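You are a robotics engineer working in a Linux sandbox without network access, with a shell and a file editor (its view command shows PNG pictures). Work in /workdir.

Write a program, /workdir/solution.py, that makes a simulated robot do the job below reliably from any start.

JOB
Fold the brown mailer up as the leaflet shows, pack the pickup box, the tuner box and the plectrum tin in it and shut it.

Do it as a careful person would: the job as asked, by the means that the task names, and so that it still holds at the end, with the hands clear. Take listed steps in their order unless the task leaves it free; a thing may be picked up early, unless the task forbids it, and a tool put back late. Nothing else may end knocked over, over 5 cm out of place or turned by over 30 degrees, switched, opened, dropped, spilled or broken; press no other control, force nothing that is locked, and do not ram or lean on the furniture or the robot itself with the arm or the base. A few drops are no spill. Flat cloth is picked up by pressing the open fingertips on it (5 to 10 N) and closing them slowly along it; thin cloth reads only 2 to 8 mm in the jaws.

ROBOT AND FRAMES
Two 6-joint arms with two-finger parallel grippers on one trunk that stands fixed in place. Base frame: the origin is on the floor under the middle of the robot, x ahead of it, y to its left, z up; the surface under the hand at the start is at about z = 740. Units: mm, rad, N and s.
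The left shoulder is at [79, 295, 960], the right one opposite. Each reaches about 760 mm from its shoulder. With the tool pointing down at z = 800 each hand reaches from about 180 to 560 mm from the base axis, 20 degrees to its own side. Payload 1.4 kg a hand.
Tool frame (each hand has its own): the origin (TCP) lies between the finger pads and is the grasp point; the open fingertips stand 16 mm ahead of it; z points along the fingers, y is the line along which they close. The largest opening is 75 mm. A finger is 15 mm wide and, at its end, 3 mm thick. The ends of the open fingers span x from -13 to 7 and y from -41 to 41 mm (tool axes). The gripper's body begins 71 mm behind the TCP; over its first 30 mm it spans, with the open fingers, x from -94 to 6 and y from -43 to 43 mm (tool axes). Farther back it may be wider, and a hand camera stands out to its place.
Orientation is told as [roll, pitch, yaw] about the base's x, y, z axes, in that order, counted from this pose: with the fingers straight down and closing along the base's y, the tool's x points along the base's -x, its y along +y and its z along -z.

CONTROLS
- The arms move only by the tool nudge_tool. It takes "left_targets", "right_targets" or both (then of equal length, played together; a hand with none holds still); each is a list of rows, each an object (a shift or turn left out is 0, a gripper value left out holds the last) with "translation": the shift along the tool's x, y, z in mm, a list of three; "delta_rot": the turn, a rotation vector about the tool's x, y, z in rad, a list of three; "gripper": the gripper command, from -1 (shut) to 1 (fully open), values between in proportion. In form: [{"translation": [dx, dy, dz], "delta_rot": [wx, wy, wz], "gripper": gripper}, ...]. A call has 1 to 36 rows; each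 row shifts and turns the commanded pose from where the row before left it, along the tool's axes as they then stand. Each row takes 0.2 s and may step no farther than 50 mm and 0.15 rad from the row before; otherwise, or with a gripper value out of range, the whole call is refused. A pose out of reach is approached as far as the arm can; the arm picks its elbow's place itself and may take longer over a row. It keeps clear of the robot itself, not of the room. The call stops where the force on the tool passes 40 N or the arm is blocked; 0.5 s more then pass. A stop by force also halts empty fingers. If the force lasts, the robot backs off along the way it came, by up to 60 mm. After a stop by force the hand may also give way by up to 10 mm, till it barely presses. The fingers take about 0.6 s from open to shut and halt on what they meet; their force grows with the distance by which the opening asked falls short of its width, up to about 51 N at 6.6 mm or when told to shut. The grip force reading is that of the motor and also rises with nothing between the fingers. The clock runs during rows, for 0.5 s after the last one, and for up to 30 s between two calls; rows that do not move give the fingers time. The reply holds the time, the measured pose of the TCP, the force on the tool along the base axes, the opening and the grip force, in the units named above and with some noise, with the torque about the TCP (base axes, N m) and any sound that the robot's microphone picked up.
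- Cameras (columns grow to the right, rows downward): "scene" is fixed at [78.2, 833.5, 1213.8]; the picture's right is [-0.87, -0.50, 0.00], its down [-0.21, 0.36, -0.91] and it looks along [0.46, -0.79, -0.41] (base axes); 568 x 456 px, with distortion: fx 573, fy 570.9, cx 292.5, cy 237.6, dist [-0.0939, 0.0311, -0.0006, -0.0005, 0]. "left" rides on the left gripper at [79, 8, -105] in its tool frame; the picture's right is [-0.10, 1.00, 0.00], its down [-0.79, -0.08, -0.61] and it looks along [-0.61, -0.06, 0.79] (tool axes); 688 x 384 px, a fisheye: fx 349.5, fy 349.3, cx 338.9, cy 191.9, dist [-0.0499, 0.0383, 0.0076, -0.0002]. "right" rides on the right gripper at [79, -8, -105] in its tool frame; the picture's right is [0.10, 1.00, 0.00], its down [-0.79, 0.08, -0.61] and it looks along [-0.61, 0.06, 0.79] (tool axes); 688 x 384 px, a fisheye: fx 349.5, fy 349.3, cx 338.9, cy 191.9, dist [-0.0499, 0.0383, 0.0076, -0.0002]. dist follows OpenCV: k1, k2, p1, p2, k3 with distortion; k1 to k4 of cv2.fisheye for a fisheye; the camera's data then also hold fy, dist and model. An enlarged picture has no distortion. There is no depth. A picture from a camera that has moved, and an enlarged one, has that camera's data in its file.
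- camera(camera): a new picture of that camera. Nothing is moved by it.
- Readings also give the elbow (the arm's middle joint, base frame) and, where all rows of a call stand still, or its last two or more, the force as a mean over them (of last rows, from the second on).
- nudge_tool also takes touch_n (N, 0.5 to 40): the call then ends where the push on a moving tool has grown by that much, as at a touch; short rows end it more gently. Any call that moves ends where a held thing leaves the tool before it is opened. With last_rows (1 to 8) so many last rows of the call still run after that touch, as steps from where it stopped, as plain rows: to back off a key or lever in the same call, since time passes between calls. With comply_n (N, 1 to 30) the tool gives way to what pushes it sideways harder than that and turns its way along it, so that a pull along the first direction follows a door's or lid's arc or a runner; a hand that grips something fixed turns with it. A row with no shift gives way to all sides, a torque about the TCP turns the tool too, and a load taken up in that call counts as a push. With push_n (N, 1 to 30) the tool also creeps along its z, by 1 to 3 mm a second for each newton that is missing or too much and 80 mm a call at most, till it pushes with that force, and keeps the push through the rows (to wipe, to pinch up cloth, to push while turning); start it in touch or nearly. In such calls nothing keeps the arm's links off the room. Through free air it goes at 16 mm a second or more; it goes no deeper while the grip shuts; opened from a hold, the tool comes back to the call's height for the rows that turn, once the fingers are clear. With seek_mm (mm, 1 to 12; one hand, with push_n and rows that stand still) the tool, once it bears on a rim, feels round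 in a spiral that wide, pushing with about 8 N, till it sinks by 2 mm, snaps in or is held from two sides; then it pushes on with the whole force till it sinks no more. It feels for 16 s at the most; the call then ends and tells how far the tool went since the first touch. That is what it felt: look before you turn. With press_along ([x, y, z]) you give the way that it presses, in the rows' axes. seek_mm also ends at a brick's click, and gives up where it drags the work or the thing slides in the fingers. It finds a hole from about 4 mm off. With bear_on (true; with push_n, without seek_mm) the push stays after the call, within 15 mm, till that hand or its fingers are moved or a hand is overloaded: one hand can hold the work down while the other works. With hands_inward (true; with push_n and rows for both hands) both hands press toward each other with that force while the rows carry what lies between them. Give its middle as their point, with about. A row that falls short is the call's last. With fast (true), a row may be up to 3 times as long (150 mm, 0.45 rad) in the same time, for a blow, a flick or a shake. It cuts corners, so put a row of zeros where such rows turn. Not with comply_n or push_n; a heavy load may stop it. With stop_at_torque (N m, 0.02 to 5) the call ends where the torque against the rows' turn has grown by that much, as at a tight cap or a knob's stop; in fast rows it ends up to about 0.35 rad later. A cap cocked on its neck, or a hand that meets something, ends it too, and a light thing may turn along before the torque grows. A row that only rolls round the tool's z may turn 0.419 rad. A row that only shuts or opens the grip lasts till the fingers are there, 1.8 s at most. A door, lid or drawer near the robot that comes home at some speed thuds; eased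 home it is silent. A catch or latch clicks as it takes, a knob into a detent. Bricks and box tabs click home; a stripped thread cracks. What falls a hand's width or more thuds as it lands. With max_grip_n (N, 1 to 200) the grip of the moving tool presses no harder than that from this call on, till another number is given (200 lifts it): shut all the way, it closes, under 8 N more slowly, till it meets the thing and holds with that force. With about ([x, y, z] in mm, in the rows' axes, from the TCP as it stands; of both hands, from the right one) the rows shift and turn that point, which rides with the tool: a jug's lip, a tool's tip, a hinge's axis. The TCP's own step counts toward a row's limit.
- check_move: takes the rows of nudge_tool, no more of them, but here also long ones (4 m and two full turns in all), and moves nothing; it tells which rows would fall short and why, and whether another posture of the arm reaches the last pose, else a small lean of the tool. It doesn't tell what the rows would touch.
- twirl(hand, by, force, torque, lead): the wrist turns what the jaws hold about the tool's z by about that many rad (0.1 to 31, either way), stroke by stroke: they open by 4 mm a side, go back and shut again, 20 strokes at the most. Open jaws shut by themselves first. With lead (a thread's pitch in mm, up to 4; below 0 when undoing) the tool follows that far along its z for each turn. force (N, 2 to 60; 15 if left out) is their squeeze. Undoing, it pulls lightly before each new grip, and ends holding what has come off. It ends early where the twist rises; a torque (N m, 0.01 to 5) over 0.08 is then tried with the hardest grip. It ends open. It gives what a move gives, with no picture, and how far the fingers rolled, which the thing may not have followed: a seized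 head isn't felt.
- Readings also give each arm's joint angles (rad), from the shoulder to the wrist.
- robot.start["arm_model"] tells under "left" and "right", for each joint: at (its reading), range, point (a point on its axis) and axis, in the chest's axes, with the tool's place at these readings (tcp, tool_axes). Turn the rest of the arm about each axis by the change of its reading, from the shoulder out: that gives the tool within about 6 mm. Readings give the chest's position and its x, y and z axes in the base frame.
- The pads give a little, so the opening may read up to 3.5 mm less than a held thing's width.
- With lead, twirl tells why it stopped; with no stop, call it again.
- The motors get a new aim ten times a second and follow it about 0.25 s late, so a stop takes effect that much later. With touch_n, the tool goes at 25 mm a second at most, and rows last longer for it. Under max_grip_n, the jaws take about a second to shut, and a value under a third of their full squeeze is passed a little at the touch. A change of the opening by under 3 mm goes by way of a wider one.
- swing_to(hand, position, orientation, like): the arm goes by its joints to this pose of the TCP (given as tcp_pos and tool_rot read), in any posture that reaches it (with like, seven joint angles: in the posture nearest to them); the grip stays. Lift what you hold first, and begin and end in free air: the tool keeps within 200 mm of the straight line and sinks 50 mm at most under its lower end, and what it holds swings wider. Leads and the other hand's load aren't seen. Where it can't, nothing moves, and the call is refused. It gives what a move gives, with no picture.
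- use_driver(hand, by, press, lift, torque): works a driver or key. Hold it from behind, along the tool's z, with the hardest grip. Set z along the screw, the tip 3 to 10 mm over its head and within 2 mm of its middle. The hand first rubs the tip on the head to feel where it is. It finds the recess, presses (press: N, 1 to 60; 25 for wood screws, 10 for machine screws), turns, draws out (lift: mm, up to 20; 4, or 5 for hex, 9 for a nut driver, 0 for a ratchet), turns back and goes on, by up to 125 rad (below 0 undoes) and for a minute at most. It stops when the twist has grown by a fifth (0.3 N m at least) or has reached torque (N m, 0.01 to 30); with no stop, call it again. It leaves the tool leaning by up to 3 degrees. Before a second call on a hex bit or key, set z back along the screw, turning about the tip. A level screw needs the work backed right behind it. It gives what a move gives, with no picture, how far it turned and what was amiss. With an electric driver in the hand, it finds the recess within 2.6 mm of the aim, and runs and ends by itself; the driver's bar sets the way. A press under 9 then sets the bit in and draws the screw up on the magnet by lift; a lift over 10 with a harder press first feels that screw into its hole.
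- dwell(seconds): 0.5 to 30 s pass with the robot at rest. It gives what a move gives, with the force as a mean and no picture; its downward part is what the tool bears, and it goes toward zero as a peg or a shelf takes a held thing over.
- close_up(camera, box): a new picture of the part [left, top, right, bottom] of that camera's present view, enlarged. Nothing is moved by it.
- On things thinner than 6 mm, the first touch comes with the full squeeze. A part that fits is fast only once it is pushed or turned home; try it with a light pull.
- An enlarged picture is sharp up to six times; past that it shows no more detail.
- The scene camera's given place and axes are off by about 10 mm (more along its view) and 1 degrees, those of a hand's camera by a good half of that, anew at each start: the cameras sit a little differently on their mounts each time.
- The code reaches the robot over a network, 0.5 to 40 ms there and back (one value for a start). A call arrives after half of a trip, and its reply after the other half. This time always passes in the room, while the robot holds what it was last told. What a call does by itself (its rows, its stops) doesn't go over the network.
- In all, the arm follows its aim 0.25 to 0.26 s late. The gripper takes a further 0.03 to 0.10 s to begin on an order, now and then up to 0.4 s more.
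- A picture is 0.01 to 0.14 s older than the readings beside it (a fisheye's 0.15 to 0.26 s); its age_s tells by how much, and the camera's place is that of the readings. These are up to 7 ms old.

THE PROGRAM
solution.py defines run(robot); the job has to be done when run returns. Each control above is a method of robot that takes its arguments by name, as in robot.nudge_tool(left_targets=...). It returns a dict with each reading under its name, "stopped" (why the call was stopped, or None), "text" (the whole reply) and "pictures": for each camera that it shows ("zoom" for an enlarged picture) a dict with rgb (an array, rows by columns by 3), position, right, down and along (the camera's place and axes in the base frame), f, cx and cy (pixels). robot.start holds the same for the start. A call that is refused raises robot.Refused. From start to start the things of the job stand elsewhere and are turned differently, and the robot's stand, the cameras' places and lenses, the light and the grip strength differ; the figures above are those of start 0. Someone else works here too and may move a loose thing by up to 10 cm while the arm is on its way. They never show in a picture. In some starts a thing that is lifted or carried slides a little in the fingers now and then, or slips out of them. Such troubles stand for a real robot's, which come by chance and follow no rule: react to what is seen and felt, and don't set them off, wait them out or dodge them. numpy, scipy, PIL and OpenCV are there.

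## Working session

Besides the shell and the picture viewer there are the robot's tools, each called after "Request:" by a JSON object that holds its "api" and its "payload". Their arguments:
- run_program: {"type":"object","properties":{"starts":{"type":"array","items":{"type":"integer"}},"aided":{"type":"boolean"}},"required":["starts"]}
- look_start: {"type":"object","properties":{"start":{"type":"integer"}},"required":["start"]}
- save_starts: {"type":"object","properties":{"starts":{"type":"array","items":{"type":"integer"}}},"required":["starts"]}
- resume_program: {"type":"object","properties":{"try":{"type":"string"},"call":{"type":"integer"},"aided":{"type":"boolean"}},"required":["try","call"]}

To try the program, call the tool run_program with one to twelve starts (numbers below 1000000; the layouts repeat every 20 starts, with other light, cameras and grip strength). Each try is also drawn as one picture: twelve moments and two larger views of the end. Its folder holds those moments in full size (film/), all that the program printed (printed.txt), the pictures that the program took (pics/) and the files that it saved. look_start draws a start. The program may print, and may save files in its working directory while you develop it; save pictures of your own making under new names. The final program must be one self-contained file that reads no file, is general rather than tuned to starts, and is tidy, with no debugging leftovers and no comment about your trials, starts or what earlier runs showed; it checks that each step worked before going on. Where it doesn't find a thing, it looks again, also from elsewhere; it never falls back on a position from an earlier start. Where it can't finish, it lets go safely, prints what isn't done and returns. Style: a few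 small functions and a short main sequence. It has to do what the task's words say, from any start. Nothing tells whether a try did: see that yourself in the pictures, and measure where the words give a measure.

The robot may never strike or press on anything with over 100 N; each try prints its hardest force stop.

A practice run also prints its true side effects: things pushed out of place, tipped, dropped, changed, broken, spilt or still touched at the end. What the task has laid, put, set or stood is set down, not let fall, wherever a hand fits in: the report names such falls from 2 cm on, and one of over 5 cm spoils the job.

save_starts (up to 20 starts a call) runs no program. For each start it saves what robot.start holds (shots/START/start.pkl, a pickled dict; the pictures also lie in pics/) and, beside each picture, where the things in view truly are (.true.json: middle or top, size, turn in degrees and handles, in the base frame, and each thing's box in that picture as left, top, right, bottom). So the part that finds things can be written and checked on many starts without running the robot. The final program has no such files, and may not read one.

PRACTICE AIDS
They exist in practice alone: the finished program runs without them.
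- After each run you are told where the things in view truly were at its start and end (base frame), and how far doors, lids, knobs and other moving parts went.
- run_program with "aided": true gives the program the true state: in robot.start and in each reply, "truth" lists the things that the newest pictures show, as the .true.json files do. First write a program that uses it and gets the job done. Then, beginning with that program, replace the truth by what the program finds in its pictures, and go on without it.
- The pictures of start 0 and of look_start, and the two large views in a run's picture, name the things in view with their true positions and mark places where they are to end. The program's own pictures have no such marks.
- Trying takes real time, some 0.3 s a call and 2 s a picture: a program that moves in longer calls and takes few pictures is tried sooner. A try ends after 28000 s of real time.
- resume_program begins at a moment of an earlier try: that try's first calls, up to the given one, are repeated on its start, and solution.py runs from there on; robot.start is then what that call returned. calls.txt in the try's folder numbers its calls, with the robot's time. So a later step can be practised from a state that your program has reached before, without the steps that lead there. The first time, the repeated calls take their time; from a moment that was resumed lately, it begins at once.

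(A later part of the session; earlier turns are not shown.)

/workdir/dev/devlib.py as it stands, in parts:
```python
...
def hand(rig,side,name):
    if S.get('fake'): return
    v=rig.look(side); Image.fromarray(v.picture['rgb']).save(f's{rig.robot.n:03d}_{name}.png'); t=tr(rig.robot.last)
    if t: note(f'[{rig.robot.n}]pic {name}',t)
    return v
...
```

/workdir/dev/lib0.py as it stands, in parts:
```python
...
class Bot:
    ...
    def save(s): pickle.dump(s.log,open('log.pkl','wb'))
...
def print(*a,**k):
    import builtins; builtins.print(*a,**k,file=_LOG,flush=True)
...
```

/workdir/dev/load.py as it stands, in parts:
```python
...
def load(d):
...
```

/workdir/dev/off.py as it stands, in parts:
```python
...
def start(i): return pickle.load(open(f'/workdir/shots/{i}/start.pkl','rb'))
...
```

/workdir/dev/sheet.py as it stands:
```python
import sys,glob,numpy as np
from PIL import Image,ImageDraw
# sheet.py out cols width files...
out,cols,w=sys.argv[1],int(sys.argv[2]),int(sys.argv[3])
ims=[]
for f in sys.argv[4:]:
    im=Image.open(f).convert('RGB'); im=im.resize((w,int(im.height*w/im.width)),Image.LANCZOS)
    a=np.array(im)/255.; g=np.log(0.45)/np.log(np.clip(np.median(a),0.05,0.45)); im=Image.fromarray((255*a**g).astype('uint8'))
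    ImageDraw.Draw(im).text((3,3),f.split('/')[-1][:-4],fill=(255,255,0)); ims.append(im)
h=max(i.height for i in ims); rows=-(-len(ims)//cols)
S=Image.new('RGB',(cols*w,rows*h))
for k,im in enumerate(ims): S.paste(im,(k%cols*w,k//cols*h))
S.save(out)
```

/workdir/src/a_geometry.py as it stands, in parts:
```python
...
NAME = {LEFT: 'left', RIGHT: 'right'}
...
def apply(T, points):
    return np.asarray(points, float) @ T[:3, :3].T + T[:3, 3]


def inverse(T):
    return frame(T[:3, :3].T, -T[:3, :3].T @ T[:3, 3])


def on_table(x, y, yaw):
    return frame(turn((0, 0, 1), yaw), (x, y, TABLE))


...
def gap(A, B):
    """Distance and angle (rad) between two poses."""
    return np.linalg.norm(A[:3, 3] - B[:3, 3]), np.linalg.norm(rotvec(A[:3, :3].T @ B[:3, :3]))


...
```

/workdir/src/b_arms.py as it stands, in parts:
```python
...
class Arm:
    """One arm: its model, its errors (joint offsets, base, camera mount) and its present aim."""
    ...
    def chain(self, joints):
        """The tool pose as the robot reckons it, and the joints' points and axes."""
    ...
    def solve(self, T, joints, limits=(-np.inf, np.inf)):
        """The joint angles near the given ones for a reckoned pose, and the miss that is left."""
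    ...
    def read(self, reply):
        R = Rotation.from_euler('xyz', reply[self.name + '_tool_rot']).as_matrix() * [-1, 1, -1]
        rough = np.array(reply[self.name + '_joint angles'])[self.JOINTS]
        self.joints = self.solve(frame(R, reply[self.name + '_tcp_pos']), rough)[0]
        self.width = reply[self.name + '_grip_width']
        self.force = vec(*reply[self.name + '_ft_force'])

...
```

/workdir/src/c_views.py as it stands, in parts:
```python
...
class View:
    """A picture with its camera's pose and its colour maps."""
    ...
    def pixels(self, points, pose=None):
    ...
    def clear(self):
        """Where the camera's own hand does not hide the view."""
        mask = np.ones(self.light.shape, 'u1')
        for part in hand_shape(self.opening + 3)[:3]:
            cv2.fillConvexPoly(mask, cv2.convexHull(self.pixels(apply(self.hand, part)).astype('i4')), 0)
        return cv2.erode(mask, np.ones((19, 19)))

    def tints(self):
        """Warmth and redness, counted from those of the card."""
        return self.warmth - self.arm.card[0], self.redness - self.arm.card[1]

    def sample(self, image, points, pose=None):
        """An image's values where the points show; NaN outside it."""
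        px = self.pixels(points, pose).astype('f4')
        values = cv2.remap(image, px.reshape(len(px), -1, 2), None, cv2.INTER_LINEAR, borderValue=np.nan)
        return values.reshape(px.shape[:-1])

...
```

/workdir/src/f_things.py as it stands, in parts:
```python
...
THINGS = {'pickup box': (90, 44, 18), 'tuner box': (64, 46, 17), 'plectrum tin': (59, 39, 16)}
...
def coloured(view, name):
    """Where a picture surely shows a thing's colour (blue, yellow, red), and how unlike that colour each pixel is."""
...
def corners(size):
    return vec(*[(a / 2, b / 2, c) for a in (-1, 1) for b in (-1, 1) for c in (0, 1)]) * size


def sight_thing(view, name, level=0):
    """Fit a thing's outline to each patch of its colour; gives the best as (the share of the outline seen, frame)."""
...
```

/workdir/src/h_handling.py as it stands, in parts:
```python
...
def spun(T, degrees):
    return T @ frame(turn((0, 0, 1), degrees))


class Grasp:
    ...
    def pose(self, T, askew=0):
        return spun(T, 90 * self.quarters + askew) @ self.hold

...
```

```bash
cd /workdir; for n in 4 15; do echo "#### $n"; sed -n '/== the back wall 0/,/== the back wall 1/p' runs/074_start$n/log.txt | cut -c1-150 | tail -16; done; echo; sed -n '/== the right side 0/,/== the right side 1/p' runs/074_start10/log.txt | cut -c1-170
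```

```text
#### 4
[79] r:-26,-28,8 e-1,-0,-6 F1,1,-0 w20 bm@350,24,742,3,0
[82]look [348.5  28.6   2.8] f=14 b=40 lw=44
[83]dragged l:162,99,105 e-5,-0,1 F-4,0,1 w2 bm@381,25,743,1,1 llw=43
[85]look [379.5  29.5   0.8] f=14 b=40 lw=43
[86] l:109,145,134 e1,1,-0 F1,-1,-1 w24 bm@370,21,742,5,0 llw=24
[87] l:-49,172,165 e-1,1,-0 F1,-0,0 w75 r:-51,-168,166 e2,1,1 F0,0,0 w74 bm@370,21,741,5,0
[89]look [368.5  25.6   4.8] f=14 b=40 lw=24
[90] r:-31,5,20 e-1,2,5 F-0,0,1 w0 bw=33
[91]hold r:-34,4,4 e0,0,0 F-1,-2,6 w0 
   STOP None ["right hand out of reach, approached as far as the arm can: row 4 (row 4: the arm would meet the robot's body; short by 21.0 mm and 0.07
[92]under l:144,111,56 e0,1,-2 F-2,1,0 w0 bm@370,21,741,4,0 llw=26
[93]back l:-17,76,18 e-28,9,-17 F1,0,-0 w0 bm@371,14,741,-1,0
[95]off l:76,187,98 e-3,-3,-4 F-1,-2,-1 w0 llw=24
[98] r:-38,-8,81 e-7,-10,-25 F1,1,-2 w0 bm@370,12,741,-1,0 row=0
[101]look [368.5  16.6  -1.2] f=13 b=32 lw=24
== the back wall 1 222.3
#### 15
[104]eased l:120,104,101 e-2,-1,0 F-2,1,2 w2 bm@318,25,741,1,0 bw=41 l=2
[106] r:-24,-28,12 e1,-1,-2 F-1,-0,-1 w20 bm@318,25,742,1,0
[109]look [323.7  27.    1.3] f=14 b=40 lw=44
[110]dragged l:184,100,101 e-4,-3,0 F-2,0,-0 w2 bm@371,24,742,0,0 bw=39
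[112]look [376.7  26.3   0.3] f=14 b=39 l=2 lw=43
[113] l:108,145,129 e0,-1,-1 F1,-0,-1 w24 bm@356,20,742,5,0 llw=24
[116]look [361.8  22.2   5.3] f=14 b=39 lw=24
[117] r:-31,4,19 e-1,1,4 F-0,-0,2 w0 bw=32
[118]hold r:-33,3,6 e0,0,0 F-1,-1,7 w0 bm@356,20,741,5,0
   STOP None ["right hand out of reach, approached as far as the arm can: row 4 (row 4: the arm would meet the robot's body; short by 13.0 mm and 0.05
[119]under l:145,112,57 e0,2,-1 F1,0,-1 w0 bm@356,19,741,5,0 llw=27
[120]back l:-15,78,19 e-26,11,-16 F0,1,0 w0 bm@355,10,741,0,0
[122]off l:78,191,98 e-1,1,-3 F3,-1,-1 w0 llw=25
[125] r:-39,-7,78 e-8,-9,-28 F0,0,-1 w0 bm@354,9,742,0,0
[128]look [359.8  11.2   0.3] f=13 b=31 lw=25
== the back wall 1 272.2

== the right side 0 542.1
   mark 206
[208]grip l:-51,40,47 e0,-0,3 F-1,0,1 w3 bm@387,5,742,1,0 fw=89 bw=70
[209]hold l:-58,43,41 e-7,3,-3 F-1,1,20 w3 bm@387,6,742,0,0
[211]look [381.7  11.2   1. ] f=89 b=70 lfe=94 lbe=86 rfe=96 rbe=87 rw=35
[212]around r:70,-69,116 e1,1,3 F1,-1,1 w75 
[213]flat r:49,-71,113 e2,-1,-1 F1,-1,-0 w3 rlw=1 l=2 bw=90
[215]off r:64,-145,184 e-0,-0,-4 F1,-0,-2 w40 rlw=12 bw=85
[217]look [381.7  11.2   1. ] f=89 b=85 lfe=94 lbe=86 rfe=96 rbe=87 rw=12
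[220]in r:-26,-221,13 e2,-0,5 F-0,-8,3 w25 
[221]pried r:-30,-164,98 e-1,9,6 F1,0,-1 w24 riw=16
[222]let r:-27,-227,18 e1,-0,3 F-1,1,0 w24 
[223] r:-28,-183,59 e0,-3,-2 F-0,-2,0 w24 riw=26 rwt=7 row=14
[224]pinch r:-26,-191,52 e-1,-4,-1 F-1,-0,-1 w2 bm@387,7,742,1,0
[225]carried r:-27,-127,109 e-1,-5,-0 F-3,-2,-1 w2 row=58
[226]released r:-27,-123,152 e-1,-2,-2 F1,-0,-0 w30 riw=18
[227]under r:-24,-188,27 e2,-3,1 F2,-1,-1 w0 rwt=2 row=22
[228]s60 r:-24,-123,52 e2,-2,1 F1,-0,-1 w0 row=59
[229]s90 r:-27,-92,63 e-1,-0,1 F1,-2,0 w0 row=90 rbe=92
[230]rolled r:-3,-81,43 e1,1,3 F1,2,1 w21 bm@387,7,741,1,0 riw=134 rwt=22 rfe=91 rbe=90
[231]top r:-7,-84,45 e-2,1,-9 F2,1,-5 w17 bm@386,6,742,0,1 riw=131 rwt=32
[232]squeeze r:-7,-87,45 e-3,-2,-9 F2,1,-6 w9 riw=124 rwt=55
   squeezed [ 90.5  54.8 123.6] tab 80.3 4.5 N 29.8 w 8.6 walls 89.8 83.8
[233]x r:-7,-86,49 e-1,-1,-4 F-0,-5,0 w11 bm@387,7,745,0,2 rwt=60 riw=120
   lean-12 [ 90.4  59.6 120. ] tab 81.5 4.0 N 35.6 w 10.7 walls 89.9 83.9
[234]x r:-5,-84,55 e-0,1,1 F-1,-7,4 w12 bm@387,7,747,1,4 low=4
   lean-18 [ 90.4  60.2 119.4] tab 81.4 3.9 N 50.6 w 12.3 walls 89.9 83.9
[235]x r:-5,-85,57 e0,1,3 F-3,-8,5 w15 bm@388,7,748,1,4
   lean-24 [ 90.4  60.6 119.1] tab 81.5 3.9 N 50.0 w 15.2 walls 89.9 83.9
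[236] r:-3,-82,61 e2,4,7 F-1,-1,2 w30 bm@387,7,742,0,0 rwt=42 riw=105 row=88 rfe=89 low=1
   open [ 87.6  41.5 104.9] tab 45.9 19.1 N 0.3 w 30.1 walls 89.5 83.8
[237] r:-8,-85,94 e-0,-0,-1 F0,1,-0 w0 riw=73 rwt=33 row=52 rbe=87
[238]pressed r:-8,-81,75 e-0,2,4 F0,1,12 w0 bm@387,7,741,0,0 riw=84 rwt=35 rbe=90
   pressed [50.9 34.8 83.8] tab 63.6 73.8 N 39.0 w 0.0 walls 89.4 83.8
[239]off r:-22,-84,109 e-2,0,-1 F-1,-0,-0 w0 bm@387,7,742,0,0 riw=73 rwt=33 rbe=87
   off [51.  33.  73.1] tab 68.0 88.2 N 38.9 w 0.0 walls 89.4 83.7
[241] l:-51,40,46 e1,1,2 F-2,-0,2 w3 bm@387,6,742,0,0
[242] l:-54,40,45 e1,1,1 F1,-1,-2 w36 bm@387,6,741,0,0 fw=82
[246]look [381.7  11.2   1. ] f=82 b=83 lfe=94 lbe=86 rfe=89 rbe=87 ro=51 rt=33 ri=73 rw=12
== the right side 1 640.8
```

```bash
cd /workdir; grep -A40 -m1 "" runs/058_start4/log.txt | cut -c1-160 | sed -n '1,44p'; echo ------; for n in 0 6 16 18 19; do echo "## $n"; sed -n '/== the right side 0/,/== the .* side [01] /p' runs/074_start$n/log.txt | grep -E "pried|carried|s90|rolled|\]top|lean-|squeezed" | cut -c1-130; done
```

```text
resumed 171
[173]top r:-8,-84,45 e-3,1,-9 F1,-0,-2 w16 bm@387,48,742,2,1 rwt=71
[174]squeeze r:-9,-85,45 e-4,-1,-8 F1,1,-2 w9 bm@387,48,743,2,1 rwt=69 riw=111
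   squeezed [ 90.1  69.  111. ] tab 81.5 3.0 N 36.1 w 8.6 walls 90.3 82.1
[175]x r:-8,-85,46 e-2,0,-7 F-3,-9,1 w11 bm@388,49,743,2,1 rwt=79 riw=101
   lean-12 [ 90.4  78.9 101.4] tab 81.5 1.8 N 50.9 w 11.2 walls 90.1 82.1
[176]x r:-7,-83,54 e-2,3,-0 F-3,-8,6 w13 heard: click bm@389,49,747,3,3 rwt=84 riw=96 low=4
   lean-18 [90.4 84.2 96.2] tab 81.5 1.2 N 57.8 w 12.9 walls 90.1 82.1
[177]x r:-6,-83,56 e-1,3,2 F-4,-9,6 w15 bm@389,49,748,3,4 rwt=86 riw=94
   lean-24 [90.4 86.5 93.9] tab 81.5 0.9 N 58.0 w 15.1 walls 90.2 82.3
[178] r:-8,-85,49 e-3,1,-5 F-1,-2,-0 w30 bm@389,49,742,3,0 rwt=84 low=1
   open [90.1 84.4 94.9] tab 80.2 1.2 N 0.1 w 30.2 walls 89.7 82.4
[179] r:-9,-84,90 e-1,1,-5 F-0,0,0 w0 bm@389,49,742,2,0
[180]pressed r:-11,-81,71 e-3,2,0 F-2,-1,14 w0 bm@389,49,741,2,0 rwt=86
   pressed [89.6 86.  93.4] tab 80.3 1.0 N 42.4 w 0.0 walls 89.5 82.5
[181]off r:-22,-86,103 e-2,-2,-6 F-0,-1,-0 w0 bm@389,49,742,2,0
   off [89.6 86.  93.4] tab 80.3 1.0 N 42.2 w 0.0 walls 89.6 82.6
[185] l:-57,48,39 e-3,7,-5 F-1,1,-1 w36 bm@389,49,741,2,0
[186] l:-60,84,107 e-4,3,-8 F-2,-1,-1 w36 bm@388,49,741,2,0
[189]grip r:-54,-39,42 e-3,1,-2 F-0,0,2 w2 bm@387,49,742,1,0
[190]hold r:-60,-43,36 e-8,-3,-8 F0,-1,21 w2 bm@387,49,741,1,0
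[192] l:-31,234,21 e-3,7,3 F-1,-1,2 w24 bm@387,49,742,2,0
[195]in l:-34,218,13 e-5,-3,4 F0,4,2 w24 
[196]pried l:-33,172,94 e-5,-1,2 F2,1,-1 w24 liw=15 lwt=41 low=12
[197]let l:-35,236,15 e-7,9,1 F-0,-1,0 w24 liw=-1 lwt=14 low=-0
[198] l:-34,192,54 e-6,11,-7 F1,2,-1 w24 liw=6 lwt=28 low=7
[199]pinch l:-34,195,53 e-8,7,-1 F-3,-0,0 w2 bm@387,49,741,2,0 liw=9 lwt=32
[200]carried l:-32,134,107 e-6,12,-2 F-1,3,1 w2 bm@387,49,742,1,0 liw=11 lwt=40 low=43
[201]released l:-30,127,148 e-4,5,-5 F-1,0,-0 w30 liw=0
[202]under l:-32,195,23 e-6,10,-3 F2,1,-1 w0 lwt=17 low=16
[203]s60 l:-29,130,47 e-3,8,-4 F3,3,-1 w0 bm@387,48,742,1,0 low=49
[204]s90 l:-30,95,56 e-4,3,-5 F2,2,-0 w0 low=84
[206]rolled l:-6,82,36 e-1,-0,-5 F0,-1,0 w19 bm@387,48,741,1,0 liw=80 low=89 lwt=86 lbe=89
   [207] left the tool
[208]top l:-9,84,48 e-4,-0,-6 F-1,-1,-2 w16 bm@386,49,742,2,0 lwt=69 liw=98 lfe=89
[209]squeeze l:-9,86,48 e-4,1,-5 F1,-1,-3 w9 liw=111
   squeezed [ 90.   69.1 111. ] tab 81.6 3.0 N 36.6 w 8.8 walls 90.5 82.9
[210]x l:-8,84,51 e-3,-1,-3 F0,6,1 w10 bm@386,48,743,2,1 lwt=76 liw=104
   lean-12 [ 90.4  76.2 104.1] tab 81.6 2.1 N 58.3 w 10.3 walls 90.5 82.9
[211]x l:-7,83,54 e-2,-2,0 F-2,6,4 w12 heard: click bm@387,48,745,1,2 lwt=84 liw=96
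   lean-18 [90.4 84.1 96.3] tab 81.5 1.2 N 58.0 w 12.4 walls 90.6 82.9
------
## 0
[308]pried r:-29,-162,98 e-1,11,6 F1,-1,-1 w24 riw=5 rwt=11
[312]carried r:-25,-124,108 e1,-3,-1 F-3,-3,-1 w2 row=56
[316]s90 r:-25,-89,63 e1,3,1 F-1,-4,-2 w0 row=90 rbe=91
[317]rolled r:-2,-80,43 e3,2,3 F2,1,-0 w18 rwt=80 riw=86 rfe=95 rbe=93
[318]top r:-5,-82,50 e-0,2,-4 F2,2,-2 w16 bm@385,21,743,0,1 rwt=75 riw=93 rfe=89 rbe=89
   squeezed [ 90.1  67.3 112.6] tab 81.4 3.2 N 33.7 w 8.5 walls 91.1 81.1
   lean-12 [ 90.4  78.2 102.1] tab 81.5 1.9 N 51.1 w 11.2 walls 90.7 81.2
   lean-18 [90.4 80.6 99.8] tab 81.6 1.6 N 51.1 w 13.4 walls 90.7 81.4
   lean-24 [90.4 81.3 99.1] tab 81.6 1.5 N 51.4 w 15.3 walls 90.7 81.5
## 6
[196]pried r:-28,-163,95 e0,10,3 F1,-0,-0 w24 riw=15 rwt=3
[200]carried r:-25,-126,107 e0,-4,-2 F-3,-3,-1 w2 bm@382,28,742,1,1 row=57
[204]s90 r:-25,-90,61 e1,2,-1 F0,-3,-0 w0 row=90 rbe=91
[205]rolled r:-1,-80,39 e3,2,-1 F3,4,-2 w20 riw=131 rfe=91 rwt=28
[206]top r:-7,-82,42 e-2,3,-12 F2,4,-6 w17 bm@381,27,743,0,2 riw=128 rwt=37 fw=91
   squeezed [ 90.4  56.5 122.7] tab 81.2 4.3 N 32.4 w 8.3 walls 90.9 83.3
   lean-12 [ 90.4  60.3 119.3] tab 81.4 3.9 N 42.7 w 10.2 walls 91.0 83.3
   lean-18 [ 90.4  65.4 114.5] tab 81.5 3.4 N 52.0 w 11.5 walls 91.0 83.4
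   lean-24 [ 90.4  72.8 107.4] tab 81.5 2.5 N 56.3 w 14.3 walls 91.0 83.4
## 16
[214]pried r:-30,-166,96 e-2,7,4 F-0,-0,-1 w24 riw=4 rwt=14
[218]carried r:-29,-127,107 e-3,-5,-2 F-2,-3,-0 w2 bm@387,59,742,1,0 row=56
[222]s90 r:-29,-91,63 e-3,1,1 F3,-3,-2 w0 row=90 rbe=91 bw=78
[223]rolled r:-5,-81,40 e-0,0,-0 F-0,1,0 w20 rfe=91 riw=103 rwt=60
[224]top r:-6,-82,50 e-2,2,-4 F1,2,1 w16 bm@387,59,742,1,1 rwt=51 riw=113
   squeezed [ 90.4  56.8 122.1] tab 80.8 4.3 N 28.7 w 8.3 walls 89.4 78.5
   lean-12 [ 90.4  60.  119.6] tab 81.4 4.0 N 53.4 w 10.8 walls 89.4 78.6
   lean-18 [ 90.4  60.7 118.9] tab 81.4 3.9 N 53.5 w 12.5 walls 89.4 78.6
   lean-24 [ 90.4  61.  118.7] tab 81.5 3.8 N 53.5 w 14.5 walls 89.4 78.7
## 18
[196]pried r:-30,-163,97 e-2,10,5 F1,-1,0 w24 riw=21 rwt=-2
[200]carried r:-26,-125,107 e-1,-4,-2 F-2,-2,-1 w2 bm@372,-28,742,0,0 riw=26 row=61
[204]s90 r:-26,-93,60 e-0,-1,-1 F1,-4,-1 w0 row=90 rbe=91
[206]rolled r:-5,-83,40 e-0,-1,-0 F-1,-2,1 w19 bm@372,-30,741,0,0 riw=129 rfe=90 rwt=33
[207]top r:-8,-84,45 e-3,-0,-8 F2,-1,-4 w16 bm@372,-30,744,0,3 riw=128 rwt=37 fw=91
   squeezed [ 90.5  54.2 123.9] tab 80.0 4.6 N 29.4 w 8.4 walls 91.3 82.9
   lean-12 [ 90.4  59.7 119.9] tab 81.5 4.0 N 50.2 w 10.4 walls 91.3 83.0
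   lean-18 [ 90.4  63.  116.8] tab 81.5 3.6 N 50.2 w 12.5 walls 91.2 83.0
   lean-24 [ 90.4  64.2 115.6] tab 81.4 3.5 N 50.1 w 15.2 walls 91.2 83.0
## 19
[254]pried r:-31,-164,97 e-2,9,5 F-1,-1,-1 w24 riw=14 rwt=2
[258]carried r:-28,-126,107 e-2,-5,-1 F-1,-1,-1 w2 row=58
[262]s90 r:-27,-91,62 e-1,1,0 F-1,-3,-0 w0 row=90 rbe=91
[263]rolled r:-4,-81,42 e0,1,2 F0,-0,1 w20 bm@388,65,741,0,0 riw=131 rfe=91 rwt=28
[264]top r:-7,-83,44 e-2,1,-10 F2,3,-6 w16 bm@387,65,742,-1,1 riw=128 rwt=36
   squeezed [ 90.5  55.9 123. ] tab 80.9 4.4 N 28.7 w 8.4 walls 89.5 81.9
   lean-12 [ 90.4  59.9 119.7] tab 81.4 4.0 N 40.5 w 10.2 walls 89.6 82.0
   lean-18 [ 90.4  61.1 118.6] tab 81.5 3.8 N 50.2 w 12.1 walls 89.5 82.0
   lean-24 [ 90.4  61.5 118.2] tab 81.5 3.8 N 55.0 w 14.3 walls 89.5 82.0
```

```bash
cd /workdir
ls runs/074_start8/pics/*.png | xargs -n1 basename | tr '\n' ' '; echo; ls runs/074_start0/pics/*.png | xargs -n1 basename | tr '\n' ' '; grep -n "camera" runs/074_start0/calls.txt | sed -n '24,40p' | cut -c1-60 | tr '\n' ';'; python3 - <<'E'
import pickle
f=open('/workdir/runs/074_start4/looks.pkl','rb')
while True:
    try: L=pickle.load(f)
    except EOFError: break
    print([(v['n'],len(v['seen']),'back wall' in v['seen']) for v in L['views']])
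E
```

```text
000_left.png 000_right.png 000_scene.png 003_left.png 006_left.png 008_left.png 010_left.png 013_left.png 015_left.png 018_left.png 022_right.png 025_right.png 027_right.png 030_right.png 032_right.png 037_left.png 038_right.png 040_left.png 041_right.png 044_left.png 045_right.png 047_left.png 048_right.png 052_right.png 054_right.png 057_left.png 058_right.png 063_right.png 065_right.png 068_left.png 069_right.png 074_right.png 076_right.png 079_left.png 080_right.png 085_right.png 087_right.png 090_left.png 091_right.png 096_right.png 098_right.png 100_left.png 101_right.png 106_right.png 109_right.png 111_left.png 112_right.png 115_zoom.png 123_left.png 124_right.png 127_right.png 129_right.png 132_left.png 133_right.png 138_right.png 140_right.png 142_left.png 143_right.png 148_right.png 150_right.png 153_left.png 154_right.png 159_right.png 161_right.png 163_left.png 164_right.png 169_right.png 171_right.png 173_left.png 174_right.png 179_right.png 181_right.png 183_left.png 184_right.png 186_zoom.png 194_left.png 195_right.png 196_zoom.png 
000_left.png 000_right.png 000_scene.png 003_left.png 006_left.png 008_left.png 010_left.png 013_left.png 015_left.png 018_left.png 020_left.png 024_right.png 027_right.png 029_right.png 032_right.png 034_right.png 039_left.png 040_right.png 042_left.png 043_right.png 046_left.png 047_right.png 049_left.png 050_right.png 054_right.png 056_right.png 068_right.png 073_right.png 075_right.png 086_right.png 092_left.png 094_left.png 095_right.png 097_left.png 098_right.png 104_left.png 106_left.png 107_right.png 109_left.png 110_right.png 116_left.png 118_left.png 119_right.png 121_left.png 122_right.png 127_left.png 130_left.png 131_right.png 133_left.png 134_right.png 139_left.png 141_left.png 142_right.png 144_left.png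 145_right.png 150_left.png 152_left.png 155_left.png 156_right.png 158_left.png 159_right.png 161_zoom.png 170_left.png 171_right.png 174_right.png 176_right.png 183_right.png 185_right.png 192_right.png 194_right.png 204_right.png 207_left.png 208_right.png 224_left.png 227_left.png 247_left.png 250_left.png 253_left.png 254_right.png 267_left.png 268_right.png 272_right.png 276_right.png 279_left.png 280_right.png 294_left.png 295_right.png 299_left.png 316_left.png 317_right.png 321_right.png 337_left.png 338_right.png 343_right.png 350_right.png 379_left.png 380_right.png 385_left.png 415_left.png 416_right.png 421_left.png 441_left.png 442_right.png 443_zoom.png 56:56 84.8 s camera;60:60 91.1 s camera;62:62 92.3 s camera;71:71 105.9 s camera;75:75 115.9 s camera;77:77 119.6 s camera;78:78 119.8 s camera;80:80 121.3 s camera;81:81 121.4 s camera;85:85 133.5 s camera;87:87 137.0 s camera;88:88 137.3 s camera;90:90 138.7 s camera;91:91 138.8 s camera;95:95 151.1 s camera;97:97 154.7 s camera;98:98 154.9 s camera;[(50, 16, False), (51, 16, False)]
[(65, 16, True)]
[(82, 16, True)]
[(85, 16, True)]
[(88, 16, False), (89, 16, False)]
[(100, 16, False), (101, 16, False)]
[(112, 16, False), (113, 16, False)]
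```

```bash
cd /workdir; python3 dev/sheet.py /tmp/g.png 3 600 runs/074_start8/pics/{052,054}_right.png runs/074_start0/pics/092_left.png $(ls runs/074_start2/pics/0[5-8]*right.png | sed -n '3p;6p;7p'); ls runs/074_start2/pics/0[5-8]*right.png | xargs -n1 basename | tr '\n' ' '
```

```text
052_right.png 055_right.png 059_right.png 061_right.png 073_right.png 076_right.png 082_right.png 084_right.png 087_right.png 
```

View /tmp/g.png

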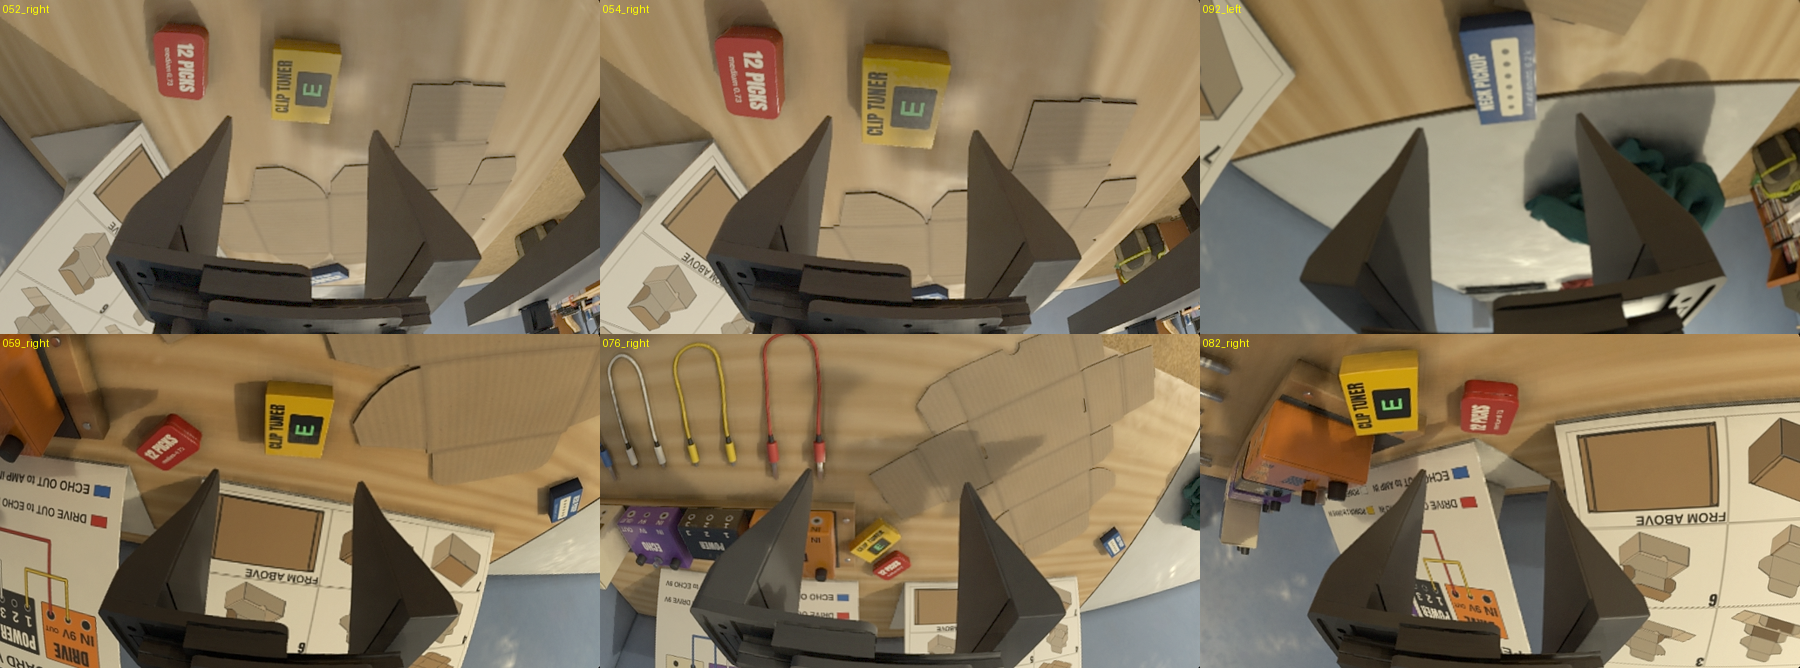

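```bash
cd /workdir; cat > dev/pics.py <<'E'
"""rebuild calibrated views from a run's pics/"""
import sys; sys.path.insert(0,'/workdir/dev')
from load import *
import json,os
def truth0(n):
    return {t['name']:t for f in glob.glob(f'/workdir/shots/{n%20}/pics/*.true.json') for t in json.load(open(f))['things']}
def marks(d): return sorted(glob.glob(d+'/mark*.pkl'),key=lambda f:int(f.split('mark')[-1][:-4]))
def views(d,lo=0,hi=9999):
    n=int(d.split('start')[1]); st=pickle.load(open(f'/workdir/shots/{n%20}/start.pkl','rb')); M=pickle.load(open(marks(d)[0],'rb')); A={s:Arm(s,st) for s in NAME}; mount={}
    for s,a in A.items(): a.errors=M['arms'][s][0]; a.card=M['card'][s]; mount[s]=inverse(a.chain(a.joints)[0])@View(st['pictures'][a.name]).given
    for f in sorted(glob.glob(d+'/pics/*[tf].png')):
        k=int(os.path.basename(f)[:3])
        if not lo<=k<=hi: continue
        a=A[1 if 'left' in os.path.basename(f) else -1]; p=json.load(open(f[:-3]+'json')); p['rgb']=np.array(Image.open(f).convert('RGB'))
        a.joints=a.solve(View(p).given@inverse(mount[a.side]),a.at,a.range)[0]; a.width=75
        v=View(p,a); v.name=d[-7:]+'/'+os.path.basename(f)[:5]; yield v
def things0(d):
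    M=pickle.load(open(marks(d)[0],'rb')); T=truth0(int(d.split('start')[1])); return {n:M['S']['W']@on_table(*T[n]['centre'][:2],T[n]['yaw']) for n in THINGS if n in T},M
E
cat > /tmp/t7.py <<'E'
from pics import *
import re
SET=[]
for d in sorted(glob.glob('/workdir/runs/074_start*')):
    T,M=things0(d); log=open(d+'/log.txt').read(); moved={n for n in THINGS if re.search(r'grasped.*'+''.join(w[0] for w in n.split())+'@',log) or re.search(r'lifted.*'+''.join(w[0] for w in n.split())+'@',log)}
    seen=set(); first=True
    for v in views(d,35,165):
        key=tuple(np.round(v.pose[:3,3]/6))
        if key in seen: continue
        seen.add(key); first=first and (v.hand[2,3]>900 or len(seen)<11) and len(seen)<11
        for n in T:
            if n in moved and not first: continue
            px=v.pixels(apply(T[n],corners(THINGS[n]))); dist=np.linalg.norm(v.pose[:3,3]-T[n][:3,3])
            if (px>3).all() and (px<(685,381)).all() and dist<420 and v.clear()[px[:,1].astype(int),px[:,0].astype(int)].all():
                SET.append((dict(picture=v.picture,pose=v.pose,card=v.arm.card,name=v.name),n,T[n],dist))
pickle.dump(SET,open('/workdir/dev/thingset.pkl','wb')); print(len(SET))
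E
dev/py /tmp/t7.py; cat > /tmp/t8.py <<'E'
from pics import *
import time
class A: pass
bad=[]; t0=time.time(); E=[]
for p,n,T,dist in pickle.load(open('/workdir/dev/thingset.pkl','rb')):
    v=View(p['picture']); v.pose=p['pose']; v.arm=A(); v.arm.card=p['card']
    s,F=sight_thing(v,n); e=min(np.multiply(gap(spun(F,h),T),(1,57.3)).tolist() for h in(0,180)) if s else (99,99)
    if s: e=(gap(F,T)[0],min(gap(spun(F,h),T)[1] for h in(0,180))*57.3)
    E.append((s,*e))
    if s<.55 or e[0]>10 or e[1]>8:
        c=v.pixels(apply(T,(0,0,9))).astype(int); im=v.picture['rgb'].copy(); m=coloured(v,n)[0]; im[m-cv2.erode(m,np.ones((3,3)))>0]=(0,255,0)
        if s: cv2.polylines(im,[cv2.convexHull(v.pixels(apply(F,corners(THINGS[n]))).astype('i4'))],True,(255,0,255))
        im=np.pad(im,((90,90),(90,90),(0,0)))[c[1]:c[1]+180,c[0]:c[0]+180].copy(); cv2.putText(im,f"{p['name']} {s:.2f}",(1,10),0,.4,(255,255,255)); bad.append(im)
E=np.array(E); print(len(E),'bad',len(bad),'false',((E[:,0]>=.55)&((E[:,1]>10)|(E[:,2]>8))).sum(),'median',np.median(E,0),'t',(time.time()-t0)/len(E))
bad=bad[:30]+[bad[0]*0]*(-len(bad[:30])%10); Image.fromarray(np.vstack([np.hstack(bad[k:k+10]) for k in range(0,len(bad),10)])).save('/tmp/g.png')
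E
dev/py /tmp/t8.py
```

```text
89
89 bad 16 false 2 median [0.9 4.3 1.2] t 0.11441129513001175
```

View /tmp/g.png

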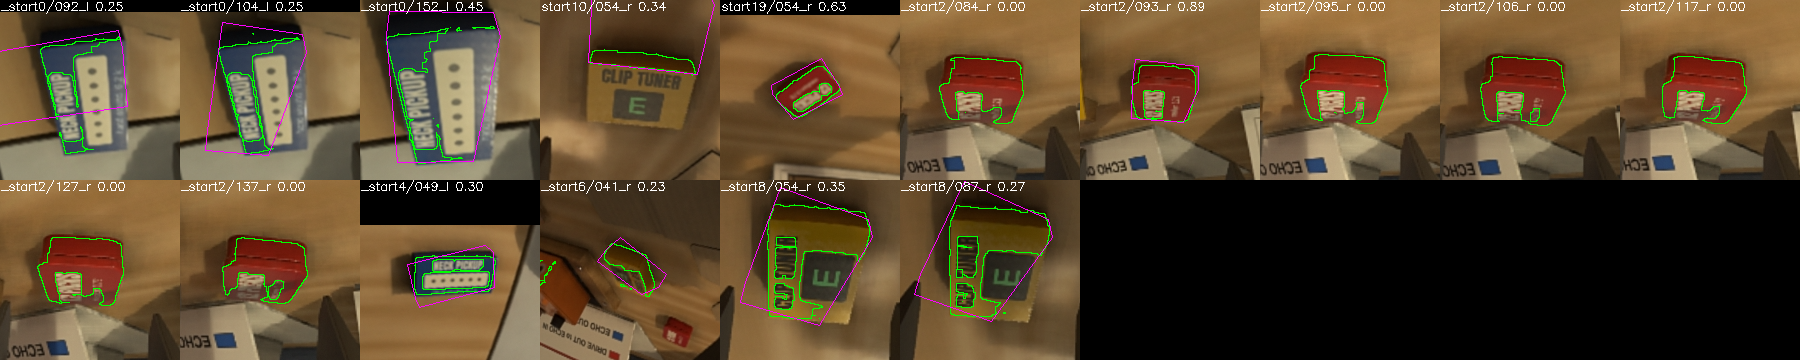

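```bash
cd /workdir; cat > /tmp/t9.py <<'E'
from pics import *
class A: pass
R={n:[] for n in THINGS}
for p,n,T,dist in pickle.load(open('/workdir/dev/thingset.pkl','rb')):
    v=View(p['picture']); v.pose=p['pose']; v.arm=A(); v.arm.card=p['card']; s,F=sight_thing(v,n)
    if s>.7: T=F
    w,r=v.tints(); m={'pickup box':-w,'tuner box':w-2*r,'plectrum tin':r-.5*w}[n]; L,W,H=THINGS[n]
    ring=lambda d,z:apply(T,[(a*(L/2+d),b*(W/2+d),z) for t in np.linspace(-1,1,15) for a,b in((t,1),(t,-1),(1,t),(-1,t))])
    i=v.sample(m.astype('f4'),ring(-3.5,H)); o=v.sample(m.astype('f4'),ring(22,0))
    R[n].append((p['name'],*np.nanpercentile(i,(20,50)),*np.nanpercentile(o,(10,50,90))))
for n in R:
    print(n)
    for x in sorted(R[n],key=lambda x:x[2]-x[4])[:7]: print('  ',x[0],*[f'{a:.2f}' for a in x[1:]])
    print('   outer median range',np.round(np.percentile([x[4] for x in R[n]],(0,50,100))*100))
E
dev/py /tmp/t9.py
```

```text
pickup box
   _start0/152_l 0.44 0.63 -0.12 0.11 0.52
   _start0/092_l 0.45 0.61 -0.12 0.07 0.72
   _start0/104_l 0.47 0.64 -0.12 0.07 0.75
   start10/042_l 0.73 0.88 -0.16 -0.11 -0.07
   _start0/046_l 0.84 0.99 -0.18 0.00 0.34
   start19/049_l 0.85 0.93 -0.15 -0.08 -0.04
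   _start0/109_l 0.85 1.05 -0.17 0.00 0.34
   outer median range [-14. -10.  11.]
tuner box
   start10/054_r 0.05 0.16 -0.04 -0.01 0.01
   start16/041_r 0.17 0.28 -0.00 0.03 0.50
   _start6/041_r 0.25 0.33 -0.00 0.03 0.21
   _start4/041_r 0.12 0.39 0.00 0.03 0.94
   _start0/056_r 0.11 0.41 -0.04 0.02 0.33
   _start8/087_r 0.10 0.49 -0.03 -0.00 0.03
   _start8/159_r 0.38 0.51 -0.02 0.00 0.02
   outer median range [-1.  2.  4.]
plectrum tin
   start10/054_r 0.04 0.12 -0.02 -0.01 0.00
   _start2/117_r 0.05 0.15 -0.02 -0.01 0.20
   _start2/106_r 0.02 0.15 -0.02 -0.01 0.11
   _start2/084_r 0.03 0.16 -0.02 -0.01 0.14
   _start2/127_r 0.04 0.16 -0.02 -0.01 0.35
   _start2/137_r 0.20 0.28 -0.02 -0.01 0.27
   _start2/095_r 0.22 0.35 -0.02 -0.01 0.08
   outer median range [-2. -1.  0.]
```

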